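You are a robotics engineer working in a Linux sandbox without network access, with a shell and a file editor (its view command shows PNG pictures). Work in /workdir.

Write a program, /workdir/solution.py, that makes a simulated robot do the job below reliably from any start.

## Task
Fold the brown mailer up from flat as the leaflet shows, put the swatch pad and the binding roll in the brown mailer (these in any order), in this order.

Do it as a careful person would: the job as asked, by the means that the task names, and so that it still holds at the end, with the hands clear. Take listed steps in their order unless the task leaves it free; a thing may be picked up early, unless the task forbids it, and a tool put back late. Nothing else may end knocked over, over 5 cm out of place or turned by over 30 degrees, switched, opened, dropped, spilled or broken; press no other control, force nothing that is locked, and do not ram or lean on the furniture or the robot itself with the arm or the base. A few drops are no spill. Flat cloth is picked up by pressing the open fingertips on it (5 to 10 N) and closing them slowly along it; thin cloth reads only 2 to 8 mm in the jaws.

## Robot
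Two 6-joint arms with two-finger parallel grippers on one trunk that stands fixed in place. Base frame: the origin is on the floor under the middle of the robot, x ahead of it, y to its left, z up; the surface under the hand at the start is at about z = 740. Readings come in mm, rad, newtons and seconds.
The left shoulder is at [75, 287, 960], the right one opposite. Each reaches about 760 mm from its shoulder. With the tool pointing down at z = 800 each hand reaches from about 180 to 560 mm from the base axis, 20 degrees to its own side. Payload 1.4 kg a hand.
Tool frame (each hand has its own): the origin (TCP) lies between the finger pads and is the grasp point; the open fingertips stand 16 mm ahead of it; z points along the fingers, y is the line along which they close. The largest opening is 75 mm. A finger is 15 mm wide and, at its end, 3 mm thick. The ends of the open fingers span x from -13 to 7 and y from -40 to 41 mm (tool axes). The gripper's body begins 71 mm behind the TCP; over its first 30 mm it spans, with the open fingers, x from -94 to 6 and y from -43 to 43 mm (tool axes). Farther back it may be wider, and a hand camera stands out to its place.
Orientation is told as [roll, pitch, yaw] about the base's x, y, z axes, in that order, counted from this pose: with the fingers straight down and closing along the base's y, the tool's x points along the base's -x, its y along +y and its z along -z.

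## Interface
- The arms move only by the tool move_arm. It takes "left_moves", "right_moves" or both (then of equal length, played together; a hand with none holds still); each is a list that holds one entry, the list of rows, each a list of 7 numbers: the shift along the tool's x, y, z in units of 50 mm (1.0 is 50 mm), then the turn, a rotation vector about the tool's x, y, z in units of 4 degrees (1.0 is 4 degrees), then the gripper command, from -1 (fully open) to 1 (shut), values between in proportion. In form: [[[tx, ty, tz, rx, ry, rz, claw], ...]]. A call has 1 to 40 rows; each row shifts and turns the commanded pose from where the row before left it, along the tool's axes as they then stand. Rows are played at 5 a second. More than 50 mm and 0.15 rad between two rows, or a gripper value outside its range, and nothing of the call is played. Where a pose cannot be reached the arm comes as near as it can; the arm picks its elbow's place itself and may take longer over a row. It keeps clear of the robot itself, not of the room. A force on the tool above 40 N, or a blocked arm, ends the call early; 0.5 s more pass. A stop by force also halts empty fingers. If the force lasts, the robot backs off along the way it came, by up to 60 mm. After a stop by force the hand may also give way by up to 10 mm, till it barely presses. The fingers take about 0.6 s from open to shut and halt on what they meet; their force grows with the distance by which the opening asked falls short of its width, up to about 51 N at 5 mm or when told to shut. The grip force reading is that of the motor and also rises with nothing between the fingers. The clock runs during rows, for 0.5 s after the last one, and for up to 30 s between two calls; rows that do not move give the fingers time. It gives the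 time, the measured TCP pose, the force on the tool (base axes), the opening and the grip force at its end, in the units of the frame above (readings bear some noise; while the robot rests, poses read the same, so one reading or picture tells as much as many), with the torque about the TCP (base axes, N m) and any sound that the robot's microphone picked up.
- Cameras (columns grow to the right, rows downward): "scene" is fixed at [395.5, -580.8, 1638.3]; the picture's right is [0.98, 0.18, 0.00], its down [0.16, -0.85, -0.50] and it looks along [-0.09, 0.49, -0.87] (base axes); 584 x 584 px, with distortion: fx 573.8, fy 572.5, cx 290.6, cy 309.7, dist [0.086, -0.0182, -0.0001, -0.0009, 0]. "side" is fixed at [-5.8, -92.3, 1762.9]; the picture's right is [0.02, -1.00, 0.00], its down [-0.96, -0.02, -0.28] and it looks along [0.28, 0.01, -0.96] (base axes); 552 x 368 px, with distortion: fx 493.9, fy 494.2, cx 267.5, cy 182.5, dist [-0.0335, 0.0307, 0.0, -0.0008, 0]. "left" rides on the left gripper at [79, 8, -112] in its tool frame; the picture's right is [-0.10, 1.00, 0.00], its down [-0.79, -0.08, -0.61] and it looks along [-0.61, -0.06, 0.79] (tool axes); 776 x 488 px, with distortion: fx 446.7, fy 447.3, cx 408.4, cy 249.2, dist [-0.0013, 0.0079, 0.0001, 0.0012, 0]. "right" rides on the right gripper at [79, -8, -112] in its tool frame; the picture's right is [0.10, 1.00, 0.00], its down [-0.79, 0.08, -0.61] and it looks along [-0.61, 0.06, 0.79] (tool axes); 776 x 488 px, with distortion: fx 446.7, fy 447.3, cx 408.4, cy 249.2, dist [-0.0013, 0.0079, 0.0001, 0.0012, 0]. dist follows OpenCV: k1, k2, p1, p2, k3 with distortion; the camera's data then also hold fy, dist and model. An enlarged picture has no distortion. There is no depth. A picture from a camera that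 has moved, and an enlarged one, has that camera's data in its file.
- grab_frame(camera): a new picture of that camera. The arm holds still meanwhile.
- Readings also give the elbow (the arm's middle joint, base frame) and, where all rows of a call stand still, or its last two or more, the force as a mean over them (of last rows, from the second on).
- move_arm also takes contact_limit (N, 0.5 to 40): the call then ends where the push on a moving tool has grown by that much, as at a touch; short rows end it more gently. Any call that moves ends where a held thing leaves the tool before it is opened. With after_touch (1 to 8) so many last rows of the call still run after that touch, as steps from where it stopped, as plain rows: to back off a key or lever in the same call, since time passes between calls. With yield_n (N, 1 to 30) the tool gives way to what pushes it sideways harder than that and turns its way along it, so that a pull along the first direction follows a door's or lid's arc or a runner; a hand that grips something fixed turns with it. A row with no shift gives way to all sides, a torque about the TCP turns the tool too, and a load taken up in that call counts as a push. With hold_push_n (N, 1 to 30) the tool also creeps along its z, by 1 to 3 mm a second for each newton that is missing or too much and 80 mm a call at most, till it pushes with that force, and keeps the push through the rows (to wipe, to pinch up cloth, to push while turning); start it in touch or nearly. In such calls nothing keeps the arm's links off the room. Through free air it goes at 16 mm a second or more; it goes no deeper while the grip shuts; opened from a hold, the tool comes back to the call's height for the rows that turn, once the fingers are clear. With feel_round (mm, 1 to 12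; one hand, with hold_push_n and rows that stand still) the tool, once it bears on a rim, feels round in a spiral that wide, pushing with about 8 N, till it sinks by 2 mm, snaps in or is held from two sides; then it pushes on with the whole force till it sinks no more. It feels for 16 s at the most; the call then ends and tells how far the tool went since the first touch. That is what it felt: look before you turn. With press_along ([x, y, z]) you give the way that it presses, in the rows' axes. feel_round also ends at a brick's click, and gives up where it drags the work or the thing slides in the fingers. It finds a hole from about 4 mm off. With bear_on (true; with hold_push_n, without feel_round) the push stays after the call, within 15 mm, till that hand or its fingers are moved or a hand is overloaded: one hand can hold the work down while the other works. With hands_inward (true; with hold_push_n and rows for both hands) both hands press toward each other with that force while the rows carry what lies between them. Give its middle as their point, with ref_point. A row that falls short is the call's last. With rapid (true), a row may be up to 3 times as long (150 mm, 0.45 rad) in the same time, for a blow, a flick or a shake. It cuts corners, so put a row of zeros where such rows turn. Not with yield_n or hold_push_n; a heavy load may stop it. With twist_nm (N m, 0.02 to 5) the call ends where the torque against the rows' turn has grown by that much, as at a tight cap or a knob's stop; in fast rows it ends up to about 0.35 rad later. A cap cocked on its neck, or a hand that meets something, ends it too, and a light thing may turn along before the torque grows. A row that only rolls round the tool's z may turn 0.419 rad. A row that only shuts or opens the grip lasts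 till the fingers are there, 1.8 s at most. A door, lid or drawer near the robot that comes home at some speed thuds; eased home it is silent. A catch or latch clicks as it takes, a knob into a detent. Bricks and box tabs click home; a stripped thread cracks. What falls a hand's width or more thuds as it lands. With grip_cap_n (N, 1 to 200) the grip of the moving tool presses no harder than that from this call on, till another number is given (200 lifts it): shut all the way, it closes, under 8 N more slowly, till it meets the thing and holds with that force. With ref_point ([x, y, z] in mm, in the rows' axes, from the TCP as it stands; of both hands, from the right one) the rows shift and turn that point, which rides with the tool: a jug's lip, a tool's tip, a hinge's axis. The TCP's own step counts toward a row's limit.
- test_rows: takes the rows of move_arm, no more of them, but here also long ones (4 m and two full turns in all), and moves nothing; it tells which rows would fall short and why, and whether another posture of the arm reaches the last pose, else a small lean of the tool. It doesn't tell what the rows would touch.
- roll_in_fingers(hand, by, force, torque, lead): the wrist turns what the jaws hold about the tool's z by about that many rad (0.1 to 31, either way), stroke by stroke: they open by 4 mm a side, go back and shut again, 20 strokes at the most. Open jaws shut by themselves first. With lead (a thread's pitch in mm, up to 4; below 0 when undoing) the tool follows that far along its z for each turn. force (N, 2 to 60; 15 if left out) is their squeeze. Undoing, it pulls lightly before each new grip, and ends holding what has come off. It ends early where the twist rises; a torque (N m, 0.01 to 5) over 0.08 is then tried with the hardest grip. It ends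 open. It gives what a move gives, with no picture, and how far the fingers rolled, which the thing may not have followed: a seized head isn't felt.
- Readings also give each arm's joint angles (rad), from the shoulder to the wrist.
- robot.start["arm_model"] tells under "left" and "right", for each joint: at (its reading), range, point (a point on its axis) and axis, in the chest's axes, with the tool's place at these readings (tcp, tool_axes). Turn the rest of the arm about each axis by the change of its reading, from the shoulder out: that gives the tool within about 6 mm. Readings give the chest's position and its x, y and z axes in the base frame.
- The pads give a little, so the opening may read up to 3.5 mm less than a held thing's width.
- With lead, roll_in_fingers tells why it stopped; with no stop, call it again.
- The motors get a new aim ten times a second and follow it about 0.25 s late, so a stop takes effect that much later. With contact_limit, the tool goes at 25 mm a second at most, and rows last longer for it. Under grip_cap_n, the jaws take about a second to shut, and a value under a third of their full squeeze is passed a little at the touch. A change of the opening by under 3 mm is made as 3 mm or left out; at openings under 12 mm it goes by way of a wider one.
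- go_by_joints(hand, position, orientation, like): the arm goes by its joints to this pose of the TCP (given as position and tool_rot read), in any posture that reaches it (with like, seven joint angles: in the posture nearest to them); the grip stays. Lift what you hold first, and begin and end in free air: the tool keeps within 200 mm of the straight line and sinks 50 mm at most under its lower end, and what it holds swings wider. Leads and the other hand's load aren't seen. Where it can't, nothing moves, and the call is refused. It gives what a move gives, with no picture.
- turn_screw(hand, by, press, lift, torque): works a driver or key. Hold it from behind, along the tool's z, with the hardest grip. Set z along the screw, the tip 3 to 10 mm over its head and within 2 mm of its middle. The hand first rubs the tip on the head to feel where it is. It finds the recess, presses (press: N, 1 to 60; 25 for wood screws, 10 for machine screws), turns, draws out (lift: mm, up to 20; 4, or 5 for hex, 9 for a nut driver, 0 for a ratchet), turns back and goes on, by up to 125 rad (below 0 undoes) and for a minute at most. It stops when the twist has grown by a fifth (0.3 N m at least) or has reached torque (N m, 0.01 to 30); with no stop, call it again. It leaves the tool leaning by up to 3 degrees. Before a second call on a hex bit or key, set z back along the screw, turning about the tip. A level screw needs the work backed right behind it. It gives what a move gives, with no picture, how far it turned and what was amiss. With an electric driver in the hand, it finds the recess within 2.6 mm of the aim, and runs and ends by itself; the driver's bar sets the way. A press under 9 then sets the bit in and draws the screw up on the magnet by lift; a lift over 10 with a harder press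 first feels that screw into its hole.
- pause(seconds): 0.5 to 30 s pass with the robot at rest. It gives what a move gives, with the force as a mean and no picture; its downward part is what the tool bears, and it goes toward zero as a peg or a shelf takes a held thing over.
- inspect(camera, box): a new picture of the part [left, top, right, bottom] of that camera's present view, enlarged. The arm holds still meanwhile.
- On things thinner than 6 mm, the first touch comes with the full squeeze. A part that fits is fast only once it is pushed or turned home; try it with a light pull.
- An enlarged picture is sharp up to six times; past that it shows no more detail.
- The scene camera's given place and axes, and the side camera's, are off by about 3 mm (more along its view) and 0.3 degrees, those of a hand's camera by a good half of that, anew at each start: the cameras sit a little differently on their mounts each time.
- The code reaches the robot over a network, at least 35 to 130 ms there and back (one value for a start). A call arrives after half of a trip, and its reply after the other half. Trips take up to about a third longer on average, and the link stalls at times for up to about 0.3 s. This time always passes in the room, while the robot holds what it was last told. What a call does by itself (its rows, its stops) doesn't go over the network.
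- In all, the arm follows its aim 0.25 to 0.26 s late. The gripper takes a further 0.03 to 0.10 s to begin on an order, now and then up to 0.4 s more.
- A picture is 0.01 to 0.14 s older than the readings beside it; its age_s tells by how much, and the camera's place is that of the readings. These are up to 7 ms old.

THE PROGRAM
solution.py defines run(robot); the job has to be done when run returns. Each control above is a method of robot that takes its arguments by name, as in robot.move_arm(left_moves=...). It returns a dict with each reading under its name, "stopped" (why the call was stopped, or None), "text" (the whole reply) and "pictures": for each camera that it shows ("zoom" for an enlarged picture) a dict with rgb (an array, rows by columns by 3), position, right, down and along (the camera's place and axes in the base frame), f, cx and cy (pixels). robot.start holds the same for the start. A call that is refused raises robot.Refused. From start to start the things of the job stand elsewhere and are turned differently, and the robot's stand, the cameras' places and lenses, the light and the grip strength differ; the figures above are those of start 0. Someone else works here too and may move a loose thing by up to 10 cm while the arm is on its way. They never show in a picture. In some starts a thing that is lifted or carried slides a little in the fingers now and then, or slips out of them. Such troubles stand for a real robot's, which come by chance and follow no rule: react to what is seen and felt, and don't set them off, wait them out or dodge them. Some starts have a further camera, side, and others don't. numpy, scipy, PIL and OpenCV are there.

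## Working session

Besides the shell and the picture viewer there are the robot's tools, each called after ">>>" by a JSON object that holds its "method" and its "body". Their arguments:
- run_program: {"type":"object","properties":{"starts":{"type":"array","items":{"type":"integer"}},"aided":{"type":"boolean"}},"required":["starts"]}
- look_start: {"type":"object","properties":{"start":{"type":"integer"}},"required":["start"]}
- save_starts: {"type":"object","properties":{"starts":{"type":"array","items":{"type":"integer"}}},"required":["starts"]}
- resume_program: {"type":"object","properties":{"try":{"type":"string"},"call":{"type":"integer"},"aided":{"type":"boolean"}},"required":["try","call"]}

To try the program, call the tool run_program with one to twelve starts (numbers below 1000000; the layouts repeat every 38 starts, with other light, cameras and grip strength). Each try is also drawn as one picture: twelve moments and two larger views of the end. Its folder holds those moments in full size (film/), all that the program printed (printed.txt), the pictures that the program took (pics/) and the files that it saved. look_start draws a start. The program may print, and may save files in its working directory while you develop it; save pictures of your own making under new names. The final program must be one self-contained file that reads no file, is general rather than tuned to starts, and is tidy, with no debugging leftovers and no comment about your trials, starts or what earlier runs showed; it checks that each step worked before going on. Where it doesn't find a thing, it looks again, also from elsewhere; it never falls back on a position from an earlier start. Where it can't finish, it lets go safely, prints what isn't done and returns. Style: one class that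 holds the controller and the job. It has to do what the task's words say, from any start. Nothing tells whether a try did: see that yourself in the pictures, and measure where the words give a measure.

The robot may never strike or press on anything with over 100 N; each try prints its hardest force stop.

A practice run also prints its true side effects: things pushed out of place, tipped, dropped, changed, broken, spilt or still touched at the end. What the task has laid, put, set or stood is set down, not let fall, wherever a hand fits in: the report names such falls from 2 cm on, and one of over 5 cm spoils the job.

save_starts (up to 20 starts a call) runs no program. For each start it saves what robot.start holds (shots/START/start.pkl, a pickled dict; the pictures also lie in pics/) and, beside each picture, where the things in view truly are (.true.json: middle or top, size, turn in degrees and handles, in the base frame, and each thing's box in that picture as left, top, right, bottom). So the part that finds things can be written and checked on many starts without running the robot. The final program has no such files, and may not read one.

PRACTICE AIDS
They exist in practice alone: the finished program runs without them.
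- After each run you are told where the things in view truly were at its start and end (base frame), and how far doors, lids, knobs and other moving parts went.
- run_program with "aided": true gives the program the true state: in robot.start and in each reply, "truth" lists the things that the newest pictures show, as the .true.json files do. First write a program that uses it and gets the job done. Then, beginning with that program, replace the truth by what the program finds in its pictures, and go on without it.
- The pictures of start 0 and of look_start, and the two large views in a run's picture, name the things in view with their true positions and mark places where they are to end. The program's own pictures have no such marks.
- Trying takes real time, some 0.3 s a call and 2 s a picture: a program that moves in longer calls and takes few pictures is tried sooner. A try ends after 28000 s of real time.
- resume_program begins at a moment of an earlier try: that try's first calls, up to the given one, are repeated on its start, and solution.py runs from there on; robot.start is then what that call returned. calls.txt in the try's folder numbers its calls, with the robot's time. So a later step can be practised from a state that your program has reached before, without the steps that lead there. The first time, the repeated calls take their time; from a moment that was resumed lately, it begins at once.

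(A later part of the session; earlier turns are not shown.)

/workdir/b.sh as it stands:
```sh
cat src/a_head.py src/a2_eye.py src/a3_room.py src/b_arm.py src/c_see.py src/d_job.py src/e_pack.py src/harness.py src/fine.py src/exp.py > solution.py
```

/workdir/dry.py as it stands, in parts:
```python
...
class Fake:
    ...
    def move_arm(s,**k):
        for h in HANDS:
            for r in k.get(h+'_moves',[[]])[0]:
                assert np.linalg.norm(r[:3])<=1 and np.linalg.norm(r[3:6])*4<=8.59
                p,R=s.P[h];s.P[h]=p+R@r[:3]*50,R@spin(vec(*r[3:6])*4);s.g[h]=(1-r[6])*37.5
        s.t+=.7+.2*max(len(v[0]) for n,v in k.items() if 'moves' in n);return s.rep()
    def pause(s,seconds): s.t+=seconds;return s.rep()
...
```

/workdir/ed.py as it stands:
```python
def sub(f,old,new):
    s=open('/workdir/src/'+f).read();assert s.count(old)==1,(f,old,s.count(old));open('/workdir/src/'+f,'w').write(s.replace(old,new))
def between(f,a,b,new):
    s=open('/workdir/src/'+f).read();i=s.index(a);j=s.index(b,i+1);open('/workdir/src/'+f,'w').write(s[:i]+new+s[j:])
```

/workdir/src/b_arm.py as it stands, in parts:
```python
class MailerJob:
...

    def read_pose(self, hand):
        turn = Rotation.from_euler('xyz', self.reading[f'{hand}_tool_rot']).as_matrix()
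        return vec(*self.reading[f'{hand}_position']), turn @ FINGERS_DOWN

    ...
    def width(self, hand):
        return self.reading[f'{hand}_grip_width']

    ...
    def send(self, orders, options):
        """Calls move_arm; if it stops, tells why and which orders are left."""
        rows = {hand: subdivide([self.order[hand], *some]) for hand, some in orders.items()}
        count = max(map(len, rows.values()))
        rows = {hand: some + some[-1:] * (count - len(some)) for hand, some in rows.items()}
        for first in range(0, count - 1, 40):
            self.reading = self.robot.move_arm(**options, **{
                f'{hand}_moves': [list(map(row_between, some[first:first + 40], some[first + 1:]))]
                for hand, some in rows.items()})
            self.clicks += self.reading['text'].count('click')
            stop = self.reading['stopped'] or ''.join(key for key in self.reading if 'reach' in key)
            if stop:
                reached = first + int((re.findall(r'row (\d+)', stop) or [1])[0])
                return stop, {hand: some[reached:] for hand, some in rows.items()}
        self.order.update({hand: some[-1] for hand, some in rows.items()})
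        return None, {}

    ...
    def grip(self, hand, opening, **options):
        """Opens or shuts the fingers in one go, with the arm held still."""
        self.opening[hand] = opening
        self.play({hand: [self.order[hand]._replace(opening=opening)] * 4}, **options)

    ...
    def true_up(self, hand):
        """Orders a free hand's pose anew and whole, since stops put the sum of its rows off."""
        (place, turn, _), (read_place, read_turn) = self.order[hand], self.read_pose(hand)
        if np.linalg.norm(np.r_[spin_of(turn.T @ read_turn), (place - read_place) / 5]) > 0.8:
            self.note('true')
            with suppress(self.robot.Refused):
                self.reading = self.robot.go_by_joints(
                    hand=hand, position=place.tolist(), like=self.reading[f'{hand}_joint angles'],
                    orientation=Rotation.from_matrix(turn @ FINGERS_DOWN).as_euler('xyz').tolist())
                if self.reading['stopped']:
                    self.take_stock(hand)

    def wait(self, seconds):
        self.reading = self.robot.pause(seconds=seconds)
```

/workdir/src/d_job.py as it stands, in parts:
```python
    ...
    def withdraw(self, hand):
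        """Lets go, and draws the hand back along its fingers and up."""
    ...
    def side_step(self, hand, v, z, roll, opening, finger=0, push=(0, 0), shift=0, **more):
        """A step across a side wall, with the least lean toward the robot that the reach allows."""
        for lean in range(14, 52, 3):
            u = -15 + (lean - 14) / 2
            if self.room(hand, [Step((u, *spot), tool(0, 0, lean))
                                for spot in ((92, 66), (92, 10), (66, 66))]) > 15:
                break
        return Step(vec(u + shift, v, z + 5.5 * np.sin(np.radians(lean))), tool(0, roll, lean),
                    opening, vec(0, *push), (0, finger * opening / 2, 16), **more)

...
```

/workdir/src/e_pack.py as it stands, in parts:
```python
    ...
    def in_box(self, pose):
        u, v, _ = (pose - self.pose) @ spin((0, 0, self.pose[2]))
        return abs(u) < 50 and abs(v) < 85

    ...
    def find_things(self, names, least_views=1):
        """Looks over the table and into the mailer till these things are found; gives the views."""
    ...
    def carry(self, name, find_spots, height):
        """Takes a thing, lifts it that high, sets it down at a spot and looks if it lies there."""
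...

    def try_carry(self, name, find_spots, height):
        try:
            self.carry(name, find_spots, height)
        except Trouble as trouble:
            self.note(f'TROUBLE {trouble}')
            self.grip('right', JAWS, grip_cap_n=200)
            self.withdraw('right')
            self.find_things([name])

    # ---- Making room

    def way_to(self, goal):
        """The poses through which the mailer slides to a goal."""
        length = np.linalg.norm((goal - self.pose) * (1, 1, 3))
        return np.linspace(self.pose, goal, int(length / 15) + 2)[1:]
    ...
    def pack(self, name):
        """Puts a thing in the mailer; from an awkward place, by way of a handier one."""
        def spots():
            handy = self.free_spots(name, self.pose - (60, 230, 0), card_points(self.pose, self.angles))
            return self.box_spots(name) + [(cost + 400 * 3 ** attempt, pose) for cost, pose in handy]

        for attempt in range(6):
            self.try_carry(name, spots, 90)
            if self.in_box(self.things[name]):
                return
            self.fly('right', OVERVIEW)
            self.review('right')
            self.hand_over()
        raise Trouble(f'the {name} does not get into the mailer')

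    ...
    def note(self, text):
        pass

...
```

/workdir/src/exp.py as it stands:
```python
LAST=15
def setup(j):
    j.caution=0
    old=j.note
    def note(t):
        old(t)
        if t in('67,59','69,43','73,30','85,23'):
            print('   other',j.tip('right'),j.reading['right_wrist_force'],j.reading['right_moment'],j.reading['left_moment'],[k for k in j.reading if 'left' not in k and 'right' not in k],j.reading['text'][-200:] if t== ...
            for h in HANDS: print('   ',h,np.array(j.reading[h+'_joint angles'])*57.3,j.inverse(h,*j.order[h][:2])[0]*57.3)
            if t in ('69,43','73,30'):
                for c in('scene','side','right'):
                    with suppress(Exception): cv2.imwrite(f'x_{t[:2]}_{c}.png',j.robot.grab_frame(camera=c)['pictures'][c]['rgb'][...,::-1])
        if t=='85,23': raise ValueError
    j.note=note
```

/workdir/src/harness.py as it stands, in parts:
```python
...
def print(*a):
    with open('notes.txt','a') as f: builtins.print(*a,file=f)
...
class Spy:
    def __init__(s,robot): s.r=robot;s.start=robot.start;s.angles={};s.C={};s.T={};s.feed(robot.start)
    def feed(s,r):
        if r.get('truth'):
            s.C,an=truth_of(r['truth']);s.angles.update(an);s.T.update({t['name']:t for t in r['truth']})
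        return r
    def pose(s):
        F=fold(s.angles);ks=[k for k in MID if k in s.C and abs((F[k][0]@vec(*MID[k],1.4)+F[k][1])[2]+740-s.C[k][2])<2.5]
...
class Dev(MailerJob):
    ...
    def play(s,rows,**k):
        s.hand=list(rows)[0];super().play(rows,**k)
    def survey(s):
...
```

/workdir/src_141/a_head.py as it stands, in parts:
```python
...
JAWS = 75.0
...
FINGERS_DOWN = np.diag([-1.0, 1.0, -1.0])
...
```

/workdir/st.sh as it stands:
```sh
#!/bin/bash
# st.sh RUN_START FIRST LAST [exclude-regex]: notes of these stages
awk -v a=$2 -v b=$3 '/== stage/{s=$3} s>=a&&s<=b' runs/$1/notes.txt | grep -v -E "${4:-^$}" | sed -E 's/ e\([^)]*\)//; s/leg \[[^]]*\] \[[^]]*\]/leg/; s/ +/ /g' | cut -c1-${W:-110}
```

```bash
cd /workdir; tail -22 runs/142_start62/notes.txt | cut -c1-330; python3 -c "
import cv2,numpy as np
a=[cv2.imread(f'runs/142_start62/x_{t}_scene.png') for t in('69','73')];print(a[0].shape)
cv2.imwrite('v/a.png',np.hstack([cv2.resize(m[120:380,150:410],None,fx=2.4,fy=2.4,interpolation=cv2.INTER_CUBIC) for m in a]))"; ls runs/142_start62
```

```text
[1106] 67,59: l(-16,86,51) e(-1,-1,-1) F(0,1,2) g44/0 Lt=88 Li=9  
   other [12.7 37.7 13.2] [-0.2, -0.5, 18.6] [0.02, -0.08, -0.06] [-0.04, 0.02, -0.02] ['stopped', 'text', 'clock', 'chest position', 'chest axes', 'truth', 'pictures'] 
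    left [ -4.3  24.3   0.  121.3  19.5  70.1   8.3] [  3.9  24.2 121.3  19.9 -19.6   8.4]
    right [51.5 54.6  0.  85.2 -2.3 97.9 10.8] [ 51.5  56.2  85.6   7.9  -6.7 -10.8]
[1107] 69,43: l(-16,87,41) e(-1,0,0) F(-2,3,5) g36/1 Lt=99 Li=24  
   other [12.7 37.7 13.2] [-1.0, 0.0, 19.3] [0.03, -0.08, -0.08] [-0.07, 0.03, -0.02] ['stopped', 'text', 'clock', 'chest position', 'chest axes', 'truth', 'pictures'] 
    left [  1.1  24.7   0.  120.7  19.7  81.8  10.7] [ -1.4  24.9 120.8  19.5  -8.6  11. ]
    right [51.5 54.6  0.  85.2 -2.3 97.9 10.8] [ 51.5  56.2  85.6   7.9  -6.7 -10.8]
[1109] 73,30: l(2,84,36) e(17,-6,5) F(2,4,5) g34/1 Li=44 lid=6 M[ 13 -11  -8] 
   other [18.  44.1 14.2] [1.3, -4.8, 19.9] [0.42, 0.17, -0.01] [-0.15, -0.1, 0.0] ['stopped', 'text', 'clock', 'chest position', 'chest axes', 'truth', 'pictures']  about the tool's z of: [2.443, -1.745]
the left forearm leant on something, up to 14 N
chest position: [-0.3, 0.1, 960.1]
chest axes: [[1.0, 0.0, 0.0003], [0.0, 1.0, -0.0001], [-0.0003, 0.0001, 1.0]]
    left [  6.1  26.4   0.  118.4  17.6  92.2  14.4] [ -7.4  26.8 118.7  21.1   4.3  14. ]
    right [51.1 54.5  0.  85.2 -2.2 99.6 11.4] [ 51.5  56.2  85.6   7.9  -6.7 -10.8]
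[1111] 85,23: l(5,86,31) e(20,-10,7) F(-3,1,6) g21/8 Lfe=90 Li=60 Lbe=91 M[ 14 -11  -9] 
   other [19.8 44.8 13.9] [0.8, -3.8, 19.1] [0.42, 0.12, -0.01] [-0.15, -0.41, -0.11] ['stopped', 'text', 'clock', 'chest position', 'chest axes', 'truth', 'pictures'] 
    left [  5.7  27.    0.  118.9  15.9  92.3  13.2] [ -6.2  27.6 119.5  19.4   5.1  12.8]
    right [ 51.1  54.7   0.   85.   -2.3 100.   11.4] [ 51.5  56.2  85.6   7.9  -6.7 -10.8]
EXC ValueError  ['persist:1907', 'close_side:1530', 'roll_side:1480', 'trace:1459', 'note:2062']
[1111] end: l(5,86,31) e(20,-10,7) F(-3,1,6) g21/8  M[ 14 -11  -9] 
[1111] end: r(20,45,14) e(14,3,5) F(0,4,19) g49/0  M[ 14 -11  -9] 
(584, 584, 3)
calls.txt
film
film.png
log.pkl
notes.txt
pics
printed.txt
solution.py
states.pkl
x_69_right.png
x_69_scene.png
x_69_side.png
x_73_right.png
x_73_scene.png
x_73_side.png
```

View /workdir/v/a.png

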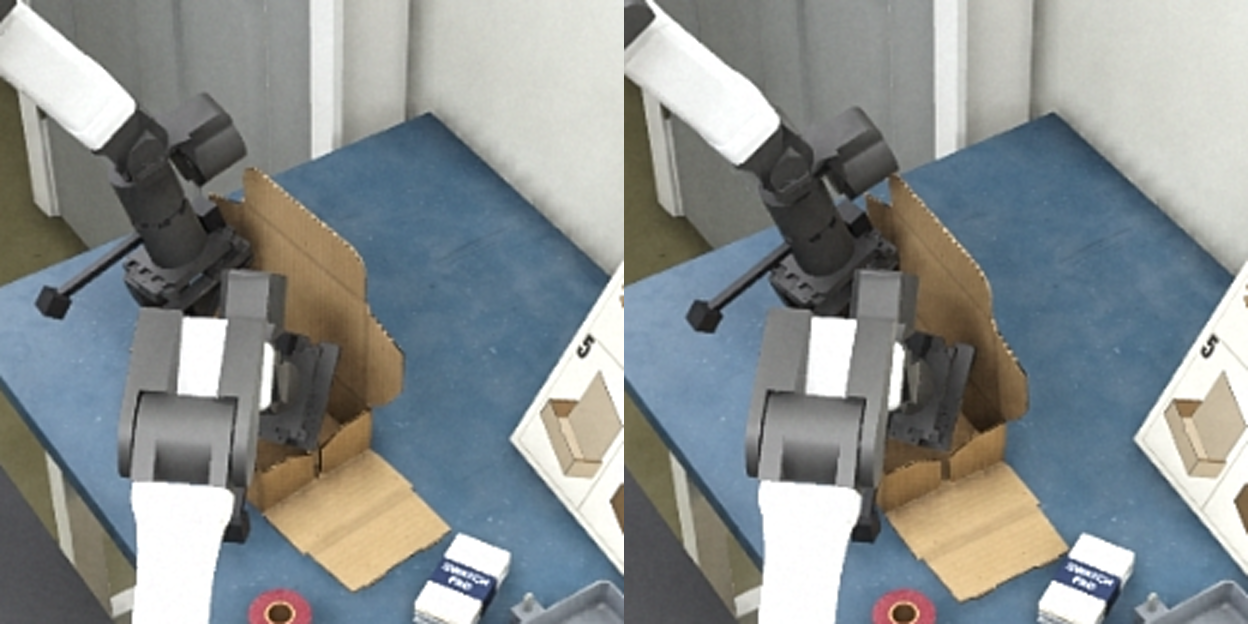

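```bash
cd /workdir; cat > e1.py <<'EOF'
from ed import *
sub('d_job.py',"for lean in range(14, 52, 3):","for lean in range(20, 52, 3):")
sub('b_arm.py',"""    def read_pose(self, hand):""","""    def call(self, control, **arguments):
        \"\"\"Runs one of the robot's controls, keeps its readings and counts the clicks heard.\"\"\"
        self.reading = getattr(self.robot, control)(**arguments)
        self.clicks += self.reading['text'].count('click')

    def read_pose(self, hand):""")
sub('b_arm.py',"self.reading = self.robot.move_arm(**options, **{","self.call('move_arm', **options, **{")
sub('b_arm.py',"            self.clicks += self.reading['text'].count('click')\n            stop","            stop")
sub('b_arm.py',"""                self.reading = self.robot.go_by_joints(
                    hand=hand, position=place.tolist(), like=self.reading[f'{hand}_joint angles'],
                    orientation=Rotation.from_matrix(turn @ FINGERS_DOWN).as_euler('xyz').tolist())
""","""                euler = Rotation.from_matrix(turn @ FINGERS_DOWN).as_euler('xyz')
                self.call('go_by_joints', hand=hand, position=place.tolist(),
                          orientation=euler.tolist(), like=self.reading[f'{hand}_joint angles'])
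""")
sub('b_arm.py',"self.reading = self.robot.pause(seconds=seconds)","self.call('pause', seconds=seconds)")
sub('harness.py',"    def feed(s,r):\n","    def feed(s,r):\n        for l in r.get('text','').split('\\n'):\n            if 'leant' in l or 'thud' in l: print(f\"   LEANT [{r.get('clock',0):.0f}] {l}\")\n")
EOF
python3 e1.py; printf 'LAST=30\ndef setup(j):\n    pass\n' > src/exp.py; sh b.sh; W=125 ./st.sh 141_start55 21 21; W=125 ./st.sh 141_start56 12 12 | head -12;  W=125 ./st.sh 141_start63 20 20 | sed -n 14,30p
```

```text
== stage 21 at 2062.1
[2080] slid: l(18,35,11) F(-5,3,18) g50/0 M[ 8 -1 0] 
[2083] TROUBLE a move ended early (stopped in row 3 (left hand): the force on the tool passed its limit at 40 N (the readings
[2090] true: l(-71,220,148) F(-2,0,0) g50/0 M[17 32 0] 
[2093] look98 n226 a0.99 : l(-87,187,150) F(2,0,0) g50/0 
[2108] slid: l(19,35,11) F(-1,3,13) g50/0 M[ 6 -3 0] 
[2110] slid: l(19,36,12) F(0,4,8) g50/0 front=89 M[12 10 1] 
[2111] slid: l(18,38,11) F(0,5,11) g50/0 M[16 22 1] 
[2113] slid: l(17,38,11) F(0,3,10) g50/2 M[15 21 1] 
[2114] slid: l(17,34,11) F(-1,5,10) g50/1 M[16 17 1] 
[2116] hold: l(20,29,13) F(-1,0,19) g49/0 M[15 17 1] 
[2118] hold: l(21,28,13) F(-3,-2,22) g49/0 M[16 17 1] 
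[2123] look99 n225 a0.95 : l(-83,202,150) F(0,-1,-1) g50/0 M[ 0 -3 0] 
[2128] look100 n200 a0.98 : r(-68,216,153) F(-4,1,0) g0/46 
== stage 12 at 741.7
[745] look55 n76 a0.92 back:80/78: l(-50,205,134) F(0,0,1) g0/42 
[754] TROUBLE a move ended early (stopped in row 4 (left hand): the arm was blocked; the commanded pose is now the measured o
[766] true: r(-70,222,150) F(-2,1,0) g50/0 back=78 M[-13 -8 0] 
[769] true: l(-69,221,148) F(3,1,0) g0/42 M[-13 -8 0] 
[770] look56 n141 a0.99 : l(-61,228,150) F(-1,0,0) g0/42 
[780] hold: r(21,35,10) F(-4,4,20) g50/0 
[781] hold: r(21,34,11) F(-2,4,24) g50/0 
[784] look57 n74 a0.92 back:80/78: l(-52,203,135) F(0,0,1) g0/42 
[794] leg: l(72,97,118) F(7,4,5) g0/42 back=86 Lw=14 lid=8 
[795] leg: l(71,97,117) F(6,6,7) g0/43 lid=10 
[796] leg: l(72,97,117) F(7,5,9) g0/43 
[1095] held: r(-14,97,63) F(0,2,23) g13/0 
[1096] 108,68: r(-14,115,67) F(-1,1,0) g13/0 Ro=77 Rt=68 
[1098] 103,68: r(-14,94,70) F(-4,3,1) g13/0 Ro=90 
[1099] 110,76: r(-13,115,76) F(2,-1,1) g13/0 Ro=71 Rt=63 
[1102] 175,85: r(-14,181,84) F(3,-1,0) g13/0 Ro=52 Rt=56 
[1105] 150,66: r(-13,173,42) F(-1,-1,0) g66/0 
[1107] 122,74: r(-14,142,52) F(3,-1,-1) g63/0 Ro=61 
[1108] 104,77: r(-14,120,58) F(0,1,-1) g57/0 Ro=74 Rt=59 
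[1110] 86,76: r(-15,99,61) F(-2,1,1) g50/0 Ro=84 Rt=64 
[1111] 68,70: r(-15,86,59) F(-3,4,1) g45/2 Ro=90 Rt=74 
[1113] 67,59: r(-15,86,53) F(-1,2,2) g42/0 Rt=91 Ri=5 
[1114] 69,43: r(-15,86,43) F(-3,2,5) g36/4 Rt=99 Ri=19 
[1116] brush: r(-14,88,40) F(0,-1,2) g33/1 Ri=32 
[1117] 73,30: r(-14,88,32) F(-3,4,4) g33/1 Rfe=92 Ri=42 
[1118] 85,23: r(-14,95,29) F(1,-1,7) g22/4 Ri=59 
[1122] pinch: r(-15,93,30) F(0,2,11) g18/43 Rt=85 Ri=79 
[1129] TROUBLE a move ended early (stopped in row 1 (left hand): the force on the tool passed its limit at 40 N (the readings
```

```bash
cd /workdir; grep -lE "TROUBLE.*(held thing|left the)" runs/1[2-4]*/notes.txt | while read f; do echo "# $f"; grep -B2 -A3 -E "TROUBLE.*(held thing|left the)" $f | cut -c1-215 | sed -E 's/ e\([^)]*\)//; s/a move ended early//' | head -7; done 2>/dev/null | head -50; grep -hE "\] (down|over) ?-?[0-9]*: r" runs/141*/notes.txt | sed -E 's/ e\([^)]*\)//' | awk '{printf "%s | ", $2 $3 $4 $5 $6}' | cut -c1-1500
```

```text
# runs/134_start14/notes.txt
[1110] at: r(-213,162,11) F(-1,0,1) g75/0   
[1114] grip: r(-213,161,10) F(0,0,0) g52/22   
[1117] TROUBLE  (stopped in row 6 (right hand): the held thing left the tool; the commanded pose is now the measured one): r(-212,160,78) F(1,0,1) g12/0   
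   saw74 roll [ 226 -108    0] 0.06 err[-28 -34   0] z756
   saw75 roll [254 -76   0] 0.50 err[ 0 -2  0] z756
   saw76 roll [260 -76   0] 0.53 err[ 6 -2  0] z756
over:r(172,282,48)F(3,-1,-1)g53/21 | down-2:r(174,284,3)F(-2,1,5)g53/21 | over136:r(-40,68,33)F(-6,1,4)g0/40front=135 | over142:r(-37,68,31)F(-7,1,9)g0/40front=139 | over146:r(-35,68,29)F(-8,1,12)g0/40front=143 | over149:r(-33,68,27)F(-8,1,15)g0/40front=146 | over149:r(-33,68,27)F(-7,2,14)g0/40Lfe=-28 | over:r(82,284,48)F(-5,1,0)g53/22M[ | down-2:r(80,283,4)F(-3,1,5)g53/22 | over:r(-239,142,50)F(-3,0,0)g53/26 | down-1:r(-241,142,8)F(-2,0,9)g53/26 | over136:r(-41,67,33)F(-6,0,3)g0/37front=134 | over142:r(-39,66,30)F(-7,0,8)g0/37Lfe=-7 | over146:r(-38,66,28)F(-9,1,12)g0/37Lfe=-16 | over149:r(-37,66,26)F(-11,1,14)g0/37Lfe=-25 | over149:r(-36,66,26)F(-10,1,12)g0/37Lfe=-28 | over:r(-48,341,48)F(-1,0,0)g52/20M[ | down-0:r(-47,341,5)F(-1,0,12)g52/20 | over:r(0,-43,102)F(-5,3,0)g53/26 | down-2:r(1,-43,11)F(-2,1,6)g53/26 | over:r(0,33,99)F(4,-3,-1)g55/21M[0 | down14:r(0,33,23)F(1,-1,8)g55/26 | over:r(225,299,47)F(-2,2,0)g52/25 | down-1:r(225,297,5)F(3,-1,8)g52/25 | over136:r(-39,68,32)F(-7,1,5)g0/38front=135 | over142:r(-37,67,29)F(-7,2,8)g0/38front=138 | over146:r(-35,68,27)F(-10,2,11)g0/38front=142 | over149:r(-34,67,26)F(-8,0,13)g0/38front=145 | over149:r(-34,67,26)F(-7,0,12)g0/38Lfe=-25 | over:r(0,-44,104)F(-5,4,-1)g53/25M[3 | down2:r(5,-47,15)F(-4,2,8)g53/25 | over:r(1,30,100)F(0,0,-1)g52/25M[4 | down2:r(2,32,11)F(-1,1,11)g52/26 | over:r(2,314,48)F(0,2,0)g53/22 | down14:r(0,314,19)F(-1,1,8)g52/23 | over136:r(-39,67,33)F(-3,-2,3)g0/32front=129 | over142:r(-36,68,29)F(-5,1,6)g0/31f
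```

```bash
cd /workdir; for f in runs/141*/notes.txt; do grep -A4 -E "\] down (1[0-9]|[6-9]|2[0-9]): r" $f | sed -E 's/ e\([^)]*\)//' | cut -c1-110 | grep -E "down|saw" | head -3 | sed "s/^/${f:14:2} /"; done; grep -hE "\] down -?[0-9]+: r" runs/141*/notes.txt | awk '{printf "%s ", $3}'; echo; grep -c "slid\b" /dev/null; cat runs/134_start14/printed.txt | head; W=150 ./st.sh 134_start14 22 22 | sed -n 1,24p
```

```text
47 [1468] down 14: r(0,33,23) F(1,-1,8) g55/26   
47    saw91  pad [463  97  20] 0.79 err[5 0 2] z755
47    saw92 roll [436 164   0] 0.56 err[2 0 0] z759
55 [111] down 14: r(0,314,19) F(-1,1,8) g52/23   
55    saw26  pad [264 -63  92] 0.83 err[ 2 -3  2] z752
62 [1286] down 12: r(86,274,18) F(0,0,9) g54/22  M[  3  -3 -10] 
62    saw75  pad [530 -93  60] 0.84 err[-4 -4 -1] z752
-2: -2: -1: -0: -2: 14: -1: 2: 2: 14: 1: 3: -1: -1: -0: 12: -1: 3: 2: -3: 1: -0: -2: -2: 1: 1: 
0
== stage 22 at 1098.7
[1099] plan 104 [36, (120, 0, 21), array([418.3, 168.7, 41.7])]: r(-74,218,150) F(-3,2,0) g0/44 
 saw73 roll [256 -75 0] 0.76 err[ 3 -2 0] z756
[1110] at: r(-213,162,11) F(-1,0,1) g75/0 
[1114] grip: r(-213,161,10) F(0,0,0) g52/22 
[1117] TROUBLE a move ended early (stopped in row 6 (right hand): the held thing left the tool; the commanded pose is now the measured one): r(-212,16
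 saw74 roll [ 226 -108 0] 0.06 err[-28 -34 0] z756
 saw75 roll [254 -76 0] 0.50 err[ 0 -2 0] z756
 saw76 roll [260 -76 0] 0.53 err[ 6 -2 0] z756
 saw77 roll [254 -76 0] 0.68 err[ 0 -2 0] z756
[1136] true: r(-71,221,153) F(-1,0,-1) g75/0 
[1137] look78 n217 a0.99 : r(-70,220,151) F(-1,0,-1) g75/0 
[1139] look79 n201 a0.97 : l(-72,217,150) F(2,1,1) g50/0 
[1140] true: l(-71,312,173) F(2,0,0) g50/0 
[1142] look80 n215 a0.98 : r(-67,218,151) F(0,1,0) g75/0 
[1142] plan 106 [36, (120, 0, 21), array([416.8, 170.4, 41.9])]: r(-67,218,151) F(0,1,0) g75/0 
 saw81 roll [256 -74 0] 0.71 err[2 0 0] z756
[1151] at: r(-213,158,11) F(0,0,1) g75/0 
[1154] grip: r(-213,158,10) F(-1,1,0) g52/22 
[1161] over: r(2,-44,94) F(-5,4,-1) g51/21 M[2 3 0] 
[1161] look82 n44 a0.82 : r(0,-44,94) F(-5,4,-1) g51/21 M[1 3 0] 
[1168] down 18: r(14,-54,31) F(-3,1,16) g51/21 M[12 10 0] 
[1181] TROUBLE a move ended early (stopped in row 1 (right hand): the force on the tool passed its limit at 41 N (the readings are from after the stop
[1188] true: r(-97,278,127) F(-2,2,0) g75/0 M[-214 72 66] 
```

```bash
cd /workdir; cat > e1.py <<'EOF'
from ed import *
between('e_pack.py','    def try_carry(','    # ---- Making room','''    def try_carry(self, name, find_spots, height):
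        """Carries a thing, or finds it again after a mishap; tells whether it has slipped away."""
        try:
            self.carry(name, find_spots, height)
        except Trouble as trouble:
            self.note(f'TROUBLE {trouble}')
            slipped = self.opening['right'] == 0 and self.width('right') < 20
            self.grip('right', JAWS, grip_cap_n=200)
            self.withdraw('right')
            self.find_things([name])
            return slipped
        return False

''')
sub('e_pack.py',"""            self.try_carry(name, spots, 90)
            if self.in_box(self.things[name]):
                return
""","""            slipped = self.try_carry(name, spots, 90)
            if self.in_box(self.things[name]) and not (slipped and attempt < 3):
                return
""")
sub('harness.py',"        s.hand=list(rows)[0];super()","        assert s.reading['clock']<2500\n        s.hand=list(rows)[0];super()")
EOF
python3 e1.py; sh b.sh; for st in 0 2 3 15 22; do python3 smoke.py 141_62 $st | head -1 | cut -c1-200; done; cp -r src src_143
```

```text
EXC KeyError 'left_joint angles' ['persist:1912', 'recover:1100', 'fly:1067', 'travel:909', 'true_up:919']
EXC Trouble the mailer does not look as it should ['persist:1919']
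EXC Trouble the mailer does not look as it should ['persist:1919']
EXC KeyError 'right_joint angles' ['persist:1912', 'recover:1100', 'fly:1067', 'travel:909', 'true_up:919']
EXC Trouble the mailer does not look as it should ['persist:1919']
```

>>> {"method": "run_program", "body": {"starts": [55,56,57,61,70,71,72,73,74,75], "aided": true}}

```text
start 55: the program ran to its end; ended at 652 s after 401 calls; force stops 12, the hardest at 46 N; side effects: mailer front is still touched; picture: runs/143_start55/film.png
truly, at the start (base frame, mm): brown mailer middle [307.0, 242.0, 741.0], turned -98.0 degrees; swatch pad middle [428.0, 17.0, 752.0], turned 171.0 degrees; brown mailer inside top [311.0, 241.0, 743.0], turned -98.0 degrees; binding roll middle [340.0, -98.0, 756.0], turned -48.0 degrees; brown mailer left outer wall middle [325.0, 373.0, 741.0], turned to 0.0 degrees (shut 90.0, open 0.0); brown mailer left wall top middle [330.0, 405.0, 741.0], turned to 0.0 degrees (shut 90.0, open 0.0); brown mailer left inner wall middle [334.0, 436.0, 741.0], turned to 0.0 degrees (shut 90.0, open 0.0); brown mailer left back ear middle [416.0, 356.0, 741.0], turned to 0.0 degrees (shut 90.0, open 0.0); brown mailer left front ear middle [234.0, 382.0, 741.0], turned to -0.0 degrees (shut 90.0, open 0.0); tray middle [389.0, -285.0, 767.0], turned -90.0 degrees; brown mailer back wall middle [399.0, 229.0, 741.0], turned to -0.0 degrees (shut 90.0, open 0.0); brown mailer front wall middle [215.0, 255.0, 741.0], turned to 0.0 degrees (shut 90.0, open 0.0); brown mailer left lid wing middle [507.0, 328.0, 741.0], turned to 0.0 degrees (shut 90.0, open 0.0); brown mailer lid middle [489.0, 216.0, 741.0], turned to -0.0 degrees (shut 90.0, open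 0.0); green tag middle [555.0, -470.0, 780.0], turned -90.0 degrees; cloth middle [380.0, -629.0, 741.0], its own corners [[245.0, -442.0, 741.0], [246.0, -802.0, 742.0], [506.0, -811.0, 741.0], [505.0, -451.0, 741.0]], 100% lying open
truly, at the end (base frame, mm): brown mailer middle [409.0, 180.0, 742.0], turned -78.0 degrees; swatch pad middle [263.0, -66.0, 752.0], turned -91.0 degrees; brown mailer inside top [413.0, 181.0, 743.0], turned -78.0 degrees; binding roll middle [340.0, -98.0, 756.0], turned -48.0 degrees; brown mailer front wall middle [318.0, 162.0, 742.0], turned to 0.1 degrees (shut 90.0, open 0.0); brown mailer left front ear middle [293.0, 288.0, 742.0], turned to 0.9 degrees (shut 90.0, open 0.0); brown mailer left outer wall middle [382.0, 310.0, 742.0], turned to 0.2 degrees (shut 90.0, open 0.0); brown mailer left wall top middle [376.0, 342.0, 742.0], turned to 0.3 degrees (shut 90.0, open 0.0); brown mailer left inner wall middle [370.0, 373.0, 742.0], turned to -0.0 degrees (shut 90.0, open 0.0); brown mailer right inner wall middle [448.0, -12.0, 742.0], turned to 0.0 degrees (shut 90.0, open 0.0); brown mailer right wall top middle [442.0, 19.0, 742.0], turned to -0.1 degrees (shut 90.0, open 0.0); brown mailer right front ear middle [345.0, 36.0, 742.0], turned to 0.5 degrees (shut 90.0, open 0.0); brown mailer left back ear middle [473.0, 324.0, 742.0], turned to 0.2 degrees (shut 90.0, open 0.0); brown mailer back wall middle [500.0, 199.0, 742.0], turned to -0.0 degrees (shut 90.0, open 0.0); brown mailer right outer wall middle [435.0, 50.0, 742.0], turned to 0.3 degrees (shut 90.0, open 0.0); brown mailer right back ear middle [525.0, 73.0, 742.0], turned to 0.3 degrees (shut 90.0, open 0.0)
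truly, parts that move: brown mailer left outer wall turns from 90 (shut) to 0 (open) degrees: 0 at the start, 0 to 0.5 on the way, 0.2 at the end; brown mailer left wall top turns from 90 (shut) to 0 (open) degrees: 0 at the start, -0.1 to 0.4 on the way, 0.3 at the end; brown mailer left inner wall turns from 90 (shut) to 0 (open) degrees: 0 at the start, 0 to 0 on the way, -0 at the end; brown mailer left back ear turns from 90 (shut) to 0 (open) degrees: 0 at the start, 0 to 0.2 on the way, 0.2 at the end; brown mailer left front ear turns from 90 (shut) to 0 (open) degrees: -0 at the start, -0 to 0.9 on the way, 0.9 at the end; brown mailer back wall turns from 90 (shut) to 0 (open) degrees: -0 at the start, -0.2 to 0.1 on the way, -0 at the end; brown mailer front wall turns from 90 (shut) to 0 (open) degrees: 0 at the start, -0.5 to 0.6 on the way, 0.1 at the end; brown mailer left lid wing turns from 90 (shut) to 0 (open) degrees: 0 at the start, 0 to 0.1 on the way, 0.1 at the end

start 56: the program ran to its end; ended at 602 s after 425 calls; force stops 0; side effects: mailer is still touched; picture: runs/143_start56/film.png
truly, at the start (base frame, mm): brown mailer middle [275.0, 106.0, 741.0], turned -92.0 degrees; swatch pad middle [390.0, -148.0, 752.0], turned -125.0 degrees; brown mailer inside top [279.0, 106.0, 743.0], turned -92.0 degrees; binding roll middle [200.0, -192.0, 756.0], turned -61.0 degrees; brown mailer left back ear middle [372.0, 231.0, 741.0], turned to 0.0 degrees (shut 90.0, open 0.0); brown mailer back wall middle [369.0, 103.0, 741.0], turned to -0.0 degrees (shut 90.0, open 0.0); brown mailer left outer wall middle [281.0, 239.0, 741.0], turned to 0.0 degrees (shut 90.0, open 0.0); brown mailer left lid wing middle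 [466.0, 212.0, 741.0], turned to 0.0 degrees (shut 90.0, open 0.0); brown mailer right inner wall middle [268.0, -90.0, 741.0], turned to 0.0 degrees (shut 90.0, open 0.0); brown mailer left wall top middle [282.0, 271.0, 741.0], turned to 0.0 degrees (shut 90.0, open 0.0); brown mailer lid middle [460.0, 99.0, 741.0], turned to -0.0 degrees (shut 90.0, open 0.0); brown mailer right wall top middle [269.0, -58.0, 741.0], turned to 0.0 degrees (shut 90.0, open 0.0); brown mailer right outer wall middle [270.0, -26.0, 741.0], turned to 0.0 degrees (shut 90.0, open 0.0); brown mailer left inner wall middle [283.0, 303.0, 741.0], turned to 0.0 degrees (shut 90.0, open 0.0); brown mailer right back ear middle [362.0, -26.0, 741.0], turned to 0.0 degrees (shut 90.0, open 0.0); brown mailer left front ear middle [189.0, 238.0, 741.0], turned to -0.0 degrees (shut 90.0, open 0.0)
truly, at the end (base frame, mm): brown mailer middle [366.0, 105.0, 741.0], turned -86.0 degrees; swatch pad middle [322.0, -191.0, 752.0], turned 119.0 degrees; brown mailer inside top [370.0, 105.0, 743.0], turned -86.0 degrees; brown mailer front wall middle [275.0, 98.0, 749.0], turned to 15.7 degrees (shut 90.0, open 0.0); brown mailer right outer wall middle [376.0, -27.0, 741.0], turned to -0.0 degrees (shut 90.0, open 0.0); brown mailer right front ear middle [286.0, -30.0, 749.0], turned to -0.0 degrees (shut 90.0, open 0.0); brown mailer right wall top middle [379.0, -59.0, 742.0], turned to 0.1 degrees (shut 90.0, open 0.0); brown mailer back wall middle [459.0, 112.0, 742.0], turned to 0.1 degrees (shut 90.0, open 0.0); brown mailer right inner wall middle [381.0, -91.0, 742.0], turned to -0.0 degrees (shut 90.0, open 0.0); brown mailer right back ear middle [468.0, -16.0, 742.0], turned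 to 0.2 degrees (shut 90.0, open 0.0); brown mailer left inner wall middle [352.0, 301.0, 742.0], turned to -0.0 degrees (shut 90.0, open 0.0); brown mailer left front ear middle [266.0, 226.0, 749.0], turned to 0.1 degrees (shut 90.0, open 0.0); brown mailer left wall top middle [354.0, 269.0, 742.0], turned to 0.3 degrees (shut 90.0, open 0.0); brown mailer left outer wall middle [357.0, 237.0, 742.0], turned to 0.0 degrees (shut 90.0, open 0.0); brown mailer left back ear middle [448.0, 240.0, 742.0], turned to 0.9 degrees (shut 90.0, open 0.0); brown mailer lid middle [550.0, 119.0, 742.0], turned to -0.1 degrees (shut 90.0, open 0.0)
truly, parts that move: brown mailer left back ear turns from 90 (shut) to 0 (open) degrees: 0 at the start, 0 to 4.1 on the way, 0.9 at the end; brown mailer back wall turns from 90 (shut) to 0 (open) degrees: -0 at the start, -0.1 to 14.2 on the way, 0.1 at the end; brown mailer left outer wall turns from 90 (shut) to 0 (open) degrees: 0 at the start, 0 to 0.4 on the way, 0 at the end; brown mailer left lid wing turns from 90 (shut) to 0 (open) degrees: 0 at the start, 0 to 1.1 on the way, 1 at the end; brown mailer right inner wall turns from 90 (shut) to 0 (open) degrees: 0 at the start, 0 to 0 on the way, -0 at the end; brown mailer left wall top turns from 90 (shut) to 0 (open) degrees: 0 at the start, 0 to 0.6 on the way, 0.3 at the end; brown mailer lid turns from 90 (shut) to 0 (open) degrees: -0 at the start, -0.1 to 0.1 on the way, -0.1 at the end; brown mailer right wall top turns from 90 (shut) to 0 (open) degrees: 0 at the start, 0 to 0.5 on the way, 0.1 at the end

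start 57: the program ran to its end; ended at 1459 s after 860 calls; force stops 0; side effects: none; picture: runs/143_start57/film.png
truly, at the start (base frame, mm): brown mailer middle [344.0, 91.0, 741.0], turned -67.0 degrees; swatch pad middle [493.0, -185.0, 752.0], turned 88.0 degrees; brown mailer inside top [348.0, 92.0, 743.0], turned -67.0 degrees; binding roll middle [295.0, -209.0, 756.0], turned -1.0 degrees; brown mailer front wall middle [259.0, 55.0, 741.0], turned to 0.0 degrees (shut 90.0, open 0.0); brown mailer right inner wall middle [420.0, -91.0, 741.0], turned to 0.0 degrees (shut 90.0, open 0.0); brown mailer back wall middle [430.0, 126.0, 741.0], turned to -0.0 degrees (shut 90.0, open 0.0); brown mailer right wall top middle [407.0, -62.0, 741.0], turned to 0.0 degrees (shut 90.0, open 0.0); brown mailer left outer wall middle [294.0, 213.0, 741.0], turned to 0.0 degrees (shut 90.0, open 0.0); brown mailer right front ear middle [309.0, -63.0, 741.0], turned to -0.0 degrees (shut 90.0, open 0.0); brown mailer left front ear middle [210.0, 174.0, 741.0], turned to -0.0 degrees (shut 90.0, open 0.0); brown mailer right outer wall middle [395.0, -32.0, 741.0], turned to 0.0 degrees (shut 90.0, open 0.0); brown mailer left wall top middle [281.0, 243.0, 741.0], turned to 0.0 degrees (shut 90.0, open 0.0); brown mailer left back ear middle [380.0, 244.0, 741.0], turned to 0.0 degrees (shut 90.0, open 0.0); brown mailer left inner wall middle [269.0, 272.0, 741.0], turned to 0.0 degrees (shut 90.0, open 0.0); brown mailer right back ear middle [478.0, 7.0, 741.0], turned to 0.0 degrees (shut 90.0, open 0.0)
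truly, at the end (base frame, mm): brown mailer middle [435.0, 125.0, 741.0], turned -75.0 degrees; swatch pad middle [445.0, 97.0, 755.0], turned 15.0 degrees; brown mailer inside top [439.0, 126.0, 743.0], turned -75.0 degrees; binding roll middle [416.0, 172.0, 759.0], turned -2.0 degrees; brown mailer right lid wing middle [529.0, 33.0, 864.0], turned to 0.0 degrees (shut 90.0, open 0.0); brown mailer right wall top middle [461.0, 29.0, 799.0], turned to 93.3 degrees (shut 90.0, open 0.0); brown mailer right outer wall middle [461.0, 25.0, 771.0], turned to 89.5 degrees (shut 90.0, open 0.0); brown mailer right front ear middle [426.0, 20.0, 770.0], turned to 89.6 degrees (shut 90.0, open 0.0); brown mailer right inner wall middle [460.0, 32.0, 771.0], turned to 86.0 degrees (shut 90.0, open 0.0); brown mailer right back ear middle [495.0, 38.0, 770.0], turned to 89.6 degrees (shut 90.0, open 0.0); brown mailer lid middle [500.0, 143.0, 862.0], turned to -1.3 degrees (shut 90.0, open 0.0); brown mailer tuck flap middle [504.0, 143.0, 950.0], turned to 0.0 degrees (shut 90.0, open 0.0); brown mailer front wall middle [373.0, 109.0, 770.0], turned to 89.2 degrees (shut 90.0, open 0.0); brown mailer back wall middle [498.0, 142.0, 771.0], turned to 89.1 degrees (shut 90.0, open 0.0); brown mailer left lid wing middle [470.0, 252.0, 864.0], turned to 4.0 degrees (shut 90.0, open 0.0); brown mailer left wall top middle [410.0, 222.0, 799.0], turned to 92.2 degrees (shut 90.0, open 0.0)
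truly, parts that move: brown mailer front wall turns from 90 (shut) to 0 (open) degrees: 0 at the start, 0 to 147.5 on the way, 89.2 at the end; brown mailer right inner wall turns from 90 (shut) to 0 (open) degrees: 0 at the start, -1.6 to 105.9 on the way, 86 at the end; brown mailer back wall turns from 90 (shut) to 0 (open) degrees: -0 at the start, -0.1 to 148.8 on the way, 89.1 at the end; brown mailer right wall top turns from 90 (shut) to 0 (open) degrees: 0 at the start, 0 to 99.6 on the way, 93.3 at the end; brown mailer left outer wall turns from 90 (shut) to 0 (open) degrees: 0 at the start, 0 to 90.7 on the way, 89.5 at the end; brown mailer right front ear turns from 90 (shut) to 0 (open) degrees: -0 at the start, -31.2 to 158.1 on the way, 89.6 at the end; brown mailer left front ear turns from 90 (shut) to 0 (open) degrees: -0 at the start, -31.2 to 158.1 on the way, 89.6 at the end; brown mailer right outer wall turns from 90 (shut) to 0 (open) degrees: 0 at the start, 0 to 90.6 on the way, 89.5 at the end

start 61: the program ran to its end; ended at 1210 s after 699 calls; force stops 0; side effects: none; picture: runs/143_start61/film.png
truly, at the start (base frame, mm): brown mailer middle [436.0, 136.0, 741.0], turned -110.0 degrees; swatch pad middle [355.0, -170.0, 752.0], turned -24.0 degrees; brown mailer inside top [440.0, 135.0, 743.0], turned -110.0 degrees; binding roll middle [480.0, -109.0, 756.0], turned 150.0 degrees; brown mailer front wall middle [349.0, 168.0, 741.0], turned to 0.0 degrees (shut 90.0, open 0.0); brown mailer left front ear middle [393.0, 288.0, 741.0], turned to -0.0 degrees (shut 90.0, open 0.0); tray middle [389.0, -385.0, 767.0], turned -90.0 degrees; brown mailer right front ear middle [306.0, 47.0, 741.0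], turned to -0.0 degrees (shut 90.0, open 0.0); brown mailer left outer wall middle [481.0, 261.0, 741.0], turned to 0.0 degrees (shut 90.0, open 0.0); brown mailer right outer wall middle [391.0, 12.0, 741.0], turned to 0.0 degrees (shut 90.0, open 0.0); brown mailer left wall top middle [492.0, 292.0, 741.0], turned to 0.0 degrees (shut 90.0, open 0.0); brown mailer back wall middle [524.0, 105.0, 741.0], turned to -0.0 degrees (shut 90.0, open 0.0); green tag middle [555.0, -570.0, 780.0], turned -90.0 degrees; brown mailer right wall top middle [380.0, -19.0, 741.0], turned to 0.0 degrees (shut 90.0, open 0.0); brown mailer left inner wall middle [502.0, 322.0, 741.0], turned to 0.0 degrees (shut 90.0, open 0.0); brown mailer left back ear middle [566.0, 226.0, 741.0], turned to 0.0 degrees (shut 90.0, open 0.0)
truly, at the end (base frame, mm): brown mailer middle [453.0, 111.0, 741.0], turned -83.0 degrees; swatch pad middle [456.0, 80.0, 755.0], turned 9.0 degrees; brown mailer inside top [457.0, 111.0, 743.0], turned -83.0 degrees; binding roll middle [446.0, 157.0, 759.0], turned -52.0 degrees; brown mailer right lid wing middle [531.0, 6.0, 864.0], turned to 0.0 degrees (shut 90.0, open 0.0); brown mailer right wall top middle [465.0, 11.0, 799.0], turned to 93.6 degrees (shut 90.0, open 0.0); brown mailer right outer wall middle [465.0, 8.0, 771.0], turned to 89.5 degrees (shut 90.0, open 0.0); brown mailer right front ear middle [430.0, 7.0, 770.0], turned to 89.6 degrees (shut 90.0, open 0.0); brown mailer right inner wall middle [465.0, 15.0, 771.0], turned to 85.7 degrees (shut 90.0, open 0.0); brown mailer right back ear middle [500.0, 16.0, 770.0], turned to 89.6 degrees (shut 90.0, open 0.0); brown mailer lid middle [517.0, 119.0, 862.0], turned to 0.4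 degrees (shut 90.0, open 0.0); brown mailer tuck flap middle [517.0, 119.0, 950.0], turned to -0.0 degrees (shut 90.0, open 0.0); brown mailer front wall middle [389.0, 103.0, 770.0], turned to 89.4 degrees (shut 90.0, open 0.0); brown mailer back wall middle [517.0, 119.0, 771.0], turned to 89.5 degrees (shut 90.0, open 0.0); brown mailer left lid wing middle [502.0, 231.0, 864.0], turned to 2.1 degrees (shut 90.0, open 0.0); brown mailer left wall top middle [440.0, 210.0, 799.0], turned to 92.5 degrees (shut 90.0, open 0.0)
truly, parts that move: brown mailer front wall turns from 90 (shut) to 0 (open) degrees: 0 at the start, 0 to 148.6 on the way, 89.4 at the end; brown mailer left front ear turns from 90 (shut) to 0 (open) degrees: -0 at the start, -35.9 to 156 on the way, 89.6 at the end; brown mailer right front ear turns from 90 (shut) to 0 (open) degrees: -0 at the start, -35.9 to 150.7 on the way, 89.6 at the end; brown mailer left outer wall turns from 90 (shut) to 0 (open) degrees: 0 at the start, 0 to 90.6 on the way, 89.5 at the end; brown mailer right outer wall turns from 90 (shut) to 0 (open) degrees: 0 at the start, 0 to 90.5 on the way, 89.5 at the end; brown mailer left wall top turns from 90 (shut) to 0 (open) degrees: 0 at the start, 0 to 99.6 on the way, 92.5 at the end; brown mailer back wall turns from 90 (shut) to 0 (open) degrees: -0 at the start, -0.1 to 149.7 on the way, 89.5 at the end; brown mailer right wall top turns from 90 (shut) to 0 (open) degrees: 0 at the start, 0 to 100.3 on the way, 93.6 at the end

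start 70: the program ran to its end; ended at 1560 s after 917 calls; force stops 2, the hardest at 44 N; side effects: none; picture: runs/143_start70/film.png
truly, at the start (base frame, mm): brown mailer middle [431.0, 223.0, 741.0], turned -82.0 degrees; swatch pad middle [384.0, -93.0, 752.0], turned -40.0 degrees; brown mailer inside top [435.0, 224.0, 743.0], turned -82.0 degrees; binding roll middle [534.0, -68.0, 756.0], turned 36.0 degrees; brown mailer front wall middle [339.0, 210.0, 741.0], turned to 0.0 degrees (shut 90.0, open 0.0); brown mailer left front ear middle [321.0, 337.0, 741.0], turned to -0.0 degrees (shut 90.0, open 0.0); brown mailer right front ear middle [359.0, 83.0, 741.0], turned to -0.0 degrees (shut 90.0, open 0.0); brown mailer left outer wall middle [411.0, 354.0, 741.0], turned to 0.0 degrees (shut 90.0, open 0.0); tray middle [439.0, -285.0, 767.0], turned -90.0 degrees; brown mailer right outer wall middle [450.0, 92.0, 741.0], turned to 0.0 degrees (shut 90.0, open 0.0); brown mailer left wall top middle [407.0, 386.0, 741.0], turned to 0.0 degrees (shut 90.0, open 0.0); cloth middle [430.0, -629.0, 741.0], its own corners [[295.0, -442.0, 741.0], [296.0, -802.0, 742.0], [556.0, -811.0, 741.0], [556.0, -451.0, 741.0]], 100% lying open; brown mailer back wall middle [523.0, 237.0, 741.0], turned to -0.0 degrees (shut 90.0, open 0.0); green tag middle [605.0, -470.0, 780.0], turned -90.0 degrees; brown mailer right wall top middle [455.0, 60.0, 741.0], turned to 0.0 degrees (shut 90.0, open 0.0); brown mailer left inner wall middle [402.0, 418.0, 741.0], turned to 0.0 degrees (shut 90.0, open 0.0)
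truly, at the end (base frame, mm): brown mailer middle [458.0, 150.0, 741.0], turned -80.0 degrees; swatch pad middle [470.0, 112.0, 755.0], turned 9.0 degrees; brown mailer inside top [462.0, 151.0, 743.0], turned -80.0 degrees; binding roll middle [452.0, 199.0, 759.0], turned 90.0 degrees; brown mailer right lid wing middle [542.0, 50.0, 864.0], turned to 0.3 degrees (shut 90.0, open 0.0); brown mailer right wall top middle [476.0, 52.0, 799.0], turned to 92.3 degrees (shut 90.0, open 0.0); brown mailer right front ear middle [441.0, 46.0, 770.0], turned to 89.6 degrees (shut 90.0, open 0.0); brown mailer right outer wall middle [476.0, 49.0, 771.0], turned to 89.5 degrees (shut 90.0, open 0.0); brown mailer right inner wall middle [475.0, 56.0, 771.0], turned to 86.9 degrees (shut 90.0, open 0.0); brown mailer right back ear middle [511.0, 58.0, 769.0], turned to 89.6 degrees (shut 90.0, open 0.0); brown mailer lid middle [522.0, 162.0, 862.0], turned to -0.1 degrees (shut 90.0, open 0.0); brown mailer tuck flap middle [522.0, 162.0, 950.0], turned to 0.0 degrees (shut 90.0, open 0.0); brown mailer front wall middle [395.0, 139.0, 770.0], turned to 89.3 degrees (shut 90.0, open 0.0); brown mailer back wall middle [521.0, 162.0, 771.0], turned to 89.7 degrees (shut 90.0, open 0.0); brown mailer left lid wing middle [500.0, 273.0, 864.0], turned to 5.2 degrees (shut 90.0, open 0.0); brown mailer left wall top middle [440.0, 249.0, 799.0], turned to 92.1 degrees (shut 90.0, open 0.0)
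truly, parts that move: brown mailer front wall turns from 90 (shut) to 0 (open) degrees: 0 at the start, 0 to 145.8 on the way, 89.3 at the end; brown mailer left front ear turns from 90 (shut) to 0 (open) degrees: -0 at the start, -26.6 to 161.2 on the way, 89.6 at the end; brown mailer right front ear turns from 90 (shut) to 0 (open) degrees: -0 at the start, -26.6 to 152 on the way, 89.6 at the end; brown mailer left outer wall turns from 90 (shut) to 0 (open) degrees: 0 at the start, -0.1 to 91.1 on the way, 89.5 at the end; brown mailer right outer wall turns from 90 (shut) to 0 (open) degrees: 0 at the start, 0 to 90.7 on the way, 89.5 at the end; brown mailer left wall top turns from 90 (shut) to 0 (open) degrees: 0 at the start, 0 to 99.5 on the way, 92.1 at the end; brown mailer back wall turns from 90 (shut) to 0 (open) degrees: -0 at the start, -0.2 to 152.1 on the way, 89.7 at the end; brown mailer right wall top turns from 90 (shut) to 0 (open) degrees: 0 at the start, -0.1 to 99.7 on the way, 92.3 at the end

start 71: the program ran to its end; ended at 1384 s after 792 calls; force stops 1, the hardest at 51 N; side effects: none; picture: runs/143_start71/film.png
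truly, at the start (base frame, mm): brown mailer middle [336.0, 229.0, 741.0], turned -64.0 degrees; swatch pad middle [467.0, -79.0, 752.0], turned -155.0 degrees; brown mailer inside top [340.0, 231.0, 743.0], turned -64.0 degrees; binding roll middle [314.0, -44.0, 756.0], turned -115.0 degrees; brown mailer back wall middle [420.0, 270.0, 741.0], turned to -0.0 degrees (shut 90.0, open 0.0); brown mailer front wall middle [253.0, 188.0, 741.0], turned to 0.0 degrees (shut 90.0, open 0.0); brown mailer left outer wall middle [278.0, 348.0, 741.0], turned to 0.0 degrees (shut 90.0, open 0.0); tray middle [389.0, -285.0, 767.0], turned -90.0 degrees; brown mailer left back ear middle [362.0, 385.0, 741.0], turned to 0.0 degrees (shut 90.0, open 0.0); brown mailer right outer wall middle [394.0, 110.0, 741.0], turned to 0.0 degrees (shut 90.0, open 0.0); brown mailer right back ear middle [475.0, 154.0, 741.0], turned to 0.0 degrees (shut 90.0, open 0.0); brown mailer left wall top middle [264.0, 377.0, 741.0], turned to 0.0 degrees (shut 90.0, open 0.0); brown mailer lid middle [502.0, 310.0, 741.0], turned to 0.0 degrees (shut 90.0, open 0.0); brown mailer left front ear middle [197.0, 304.0, 741.0], turned to -0.0 degrees (shut 90.0, open 0.0); brown mailer right wall top middle [408.0, 81.0, 741.0], turned to 0.0 degrees (shut 90.0, open 0.0); brown mailer right front ear middle [310.0, 73.0, 741.0], turned to -0.0 degrees (shut 90.0, open 0.0)
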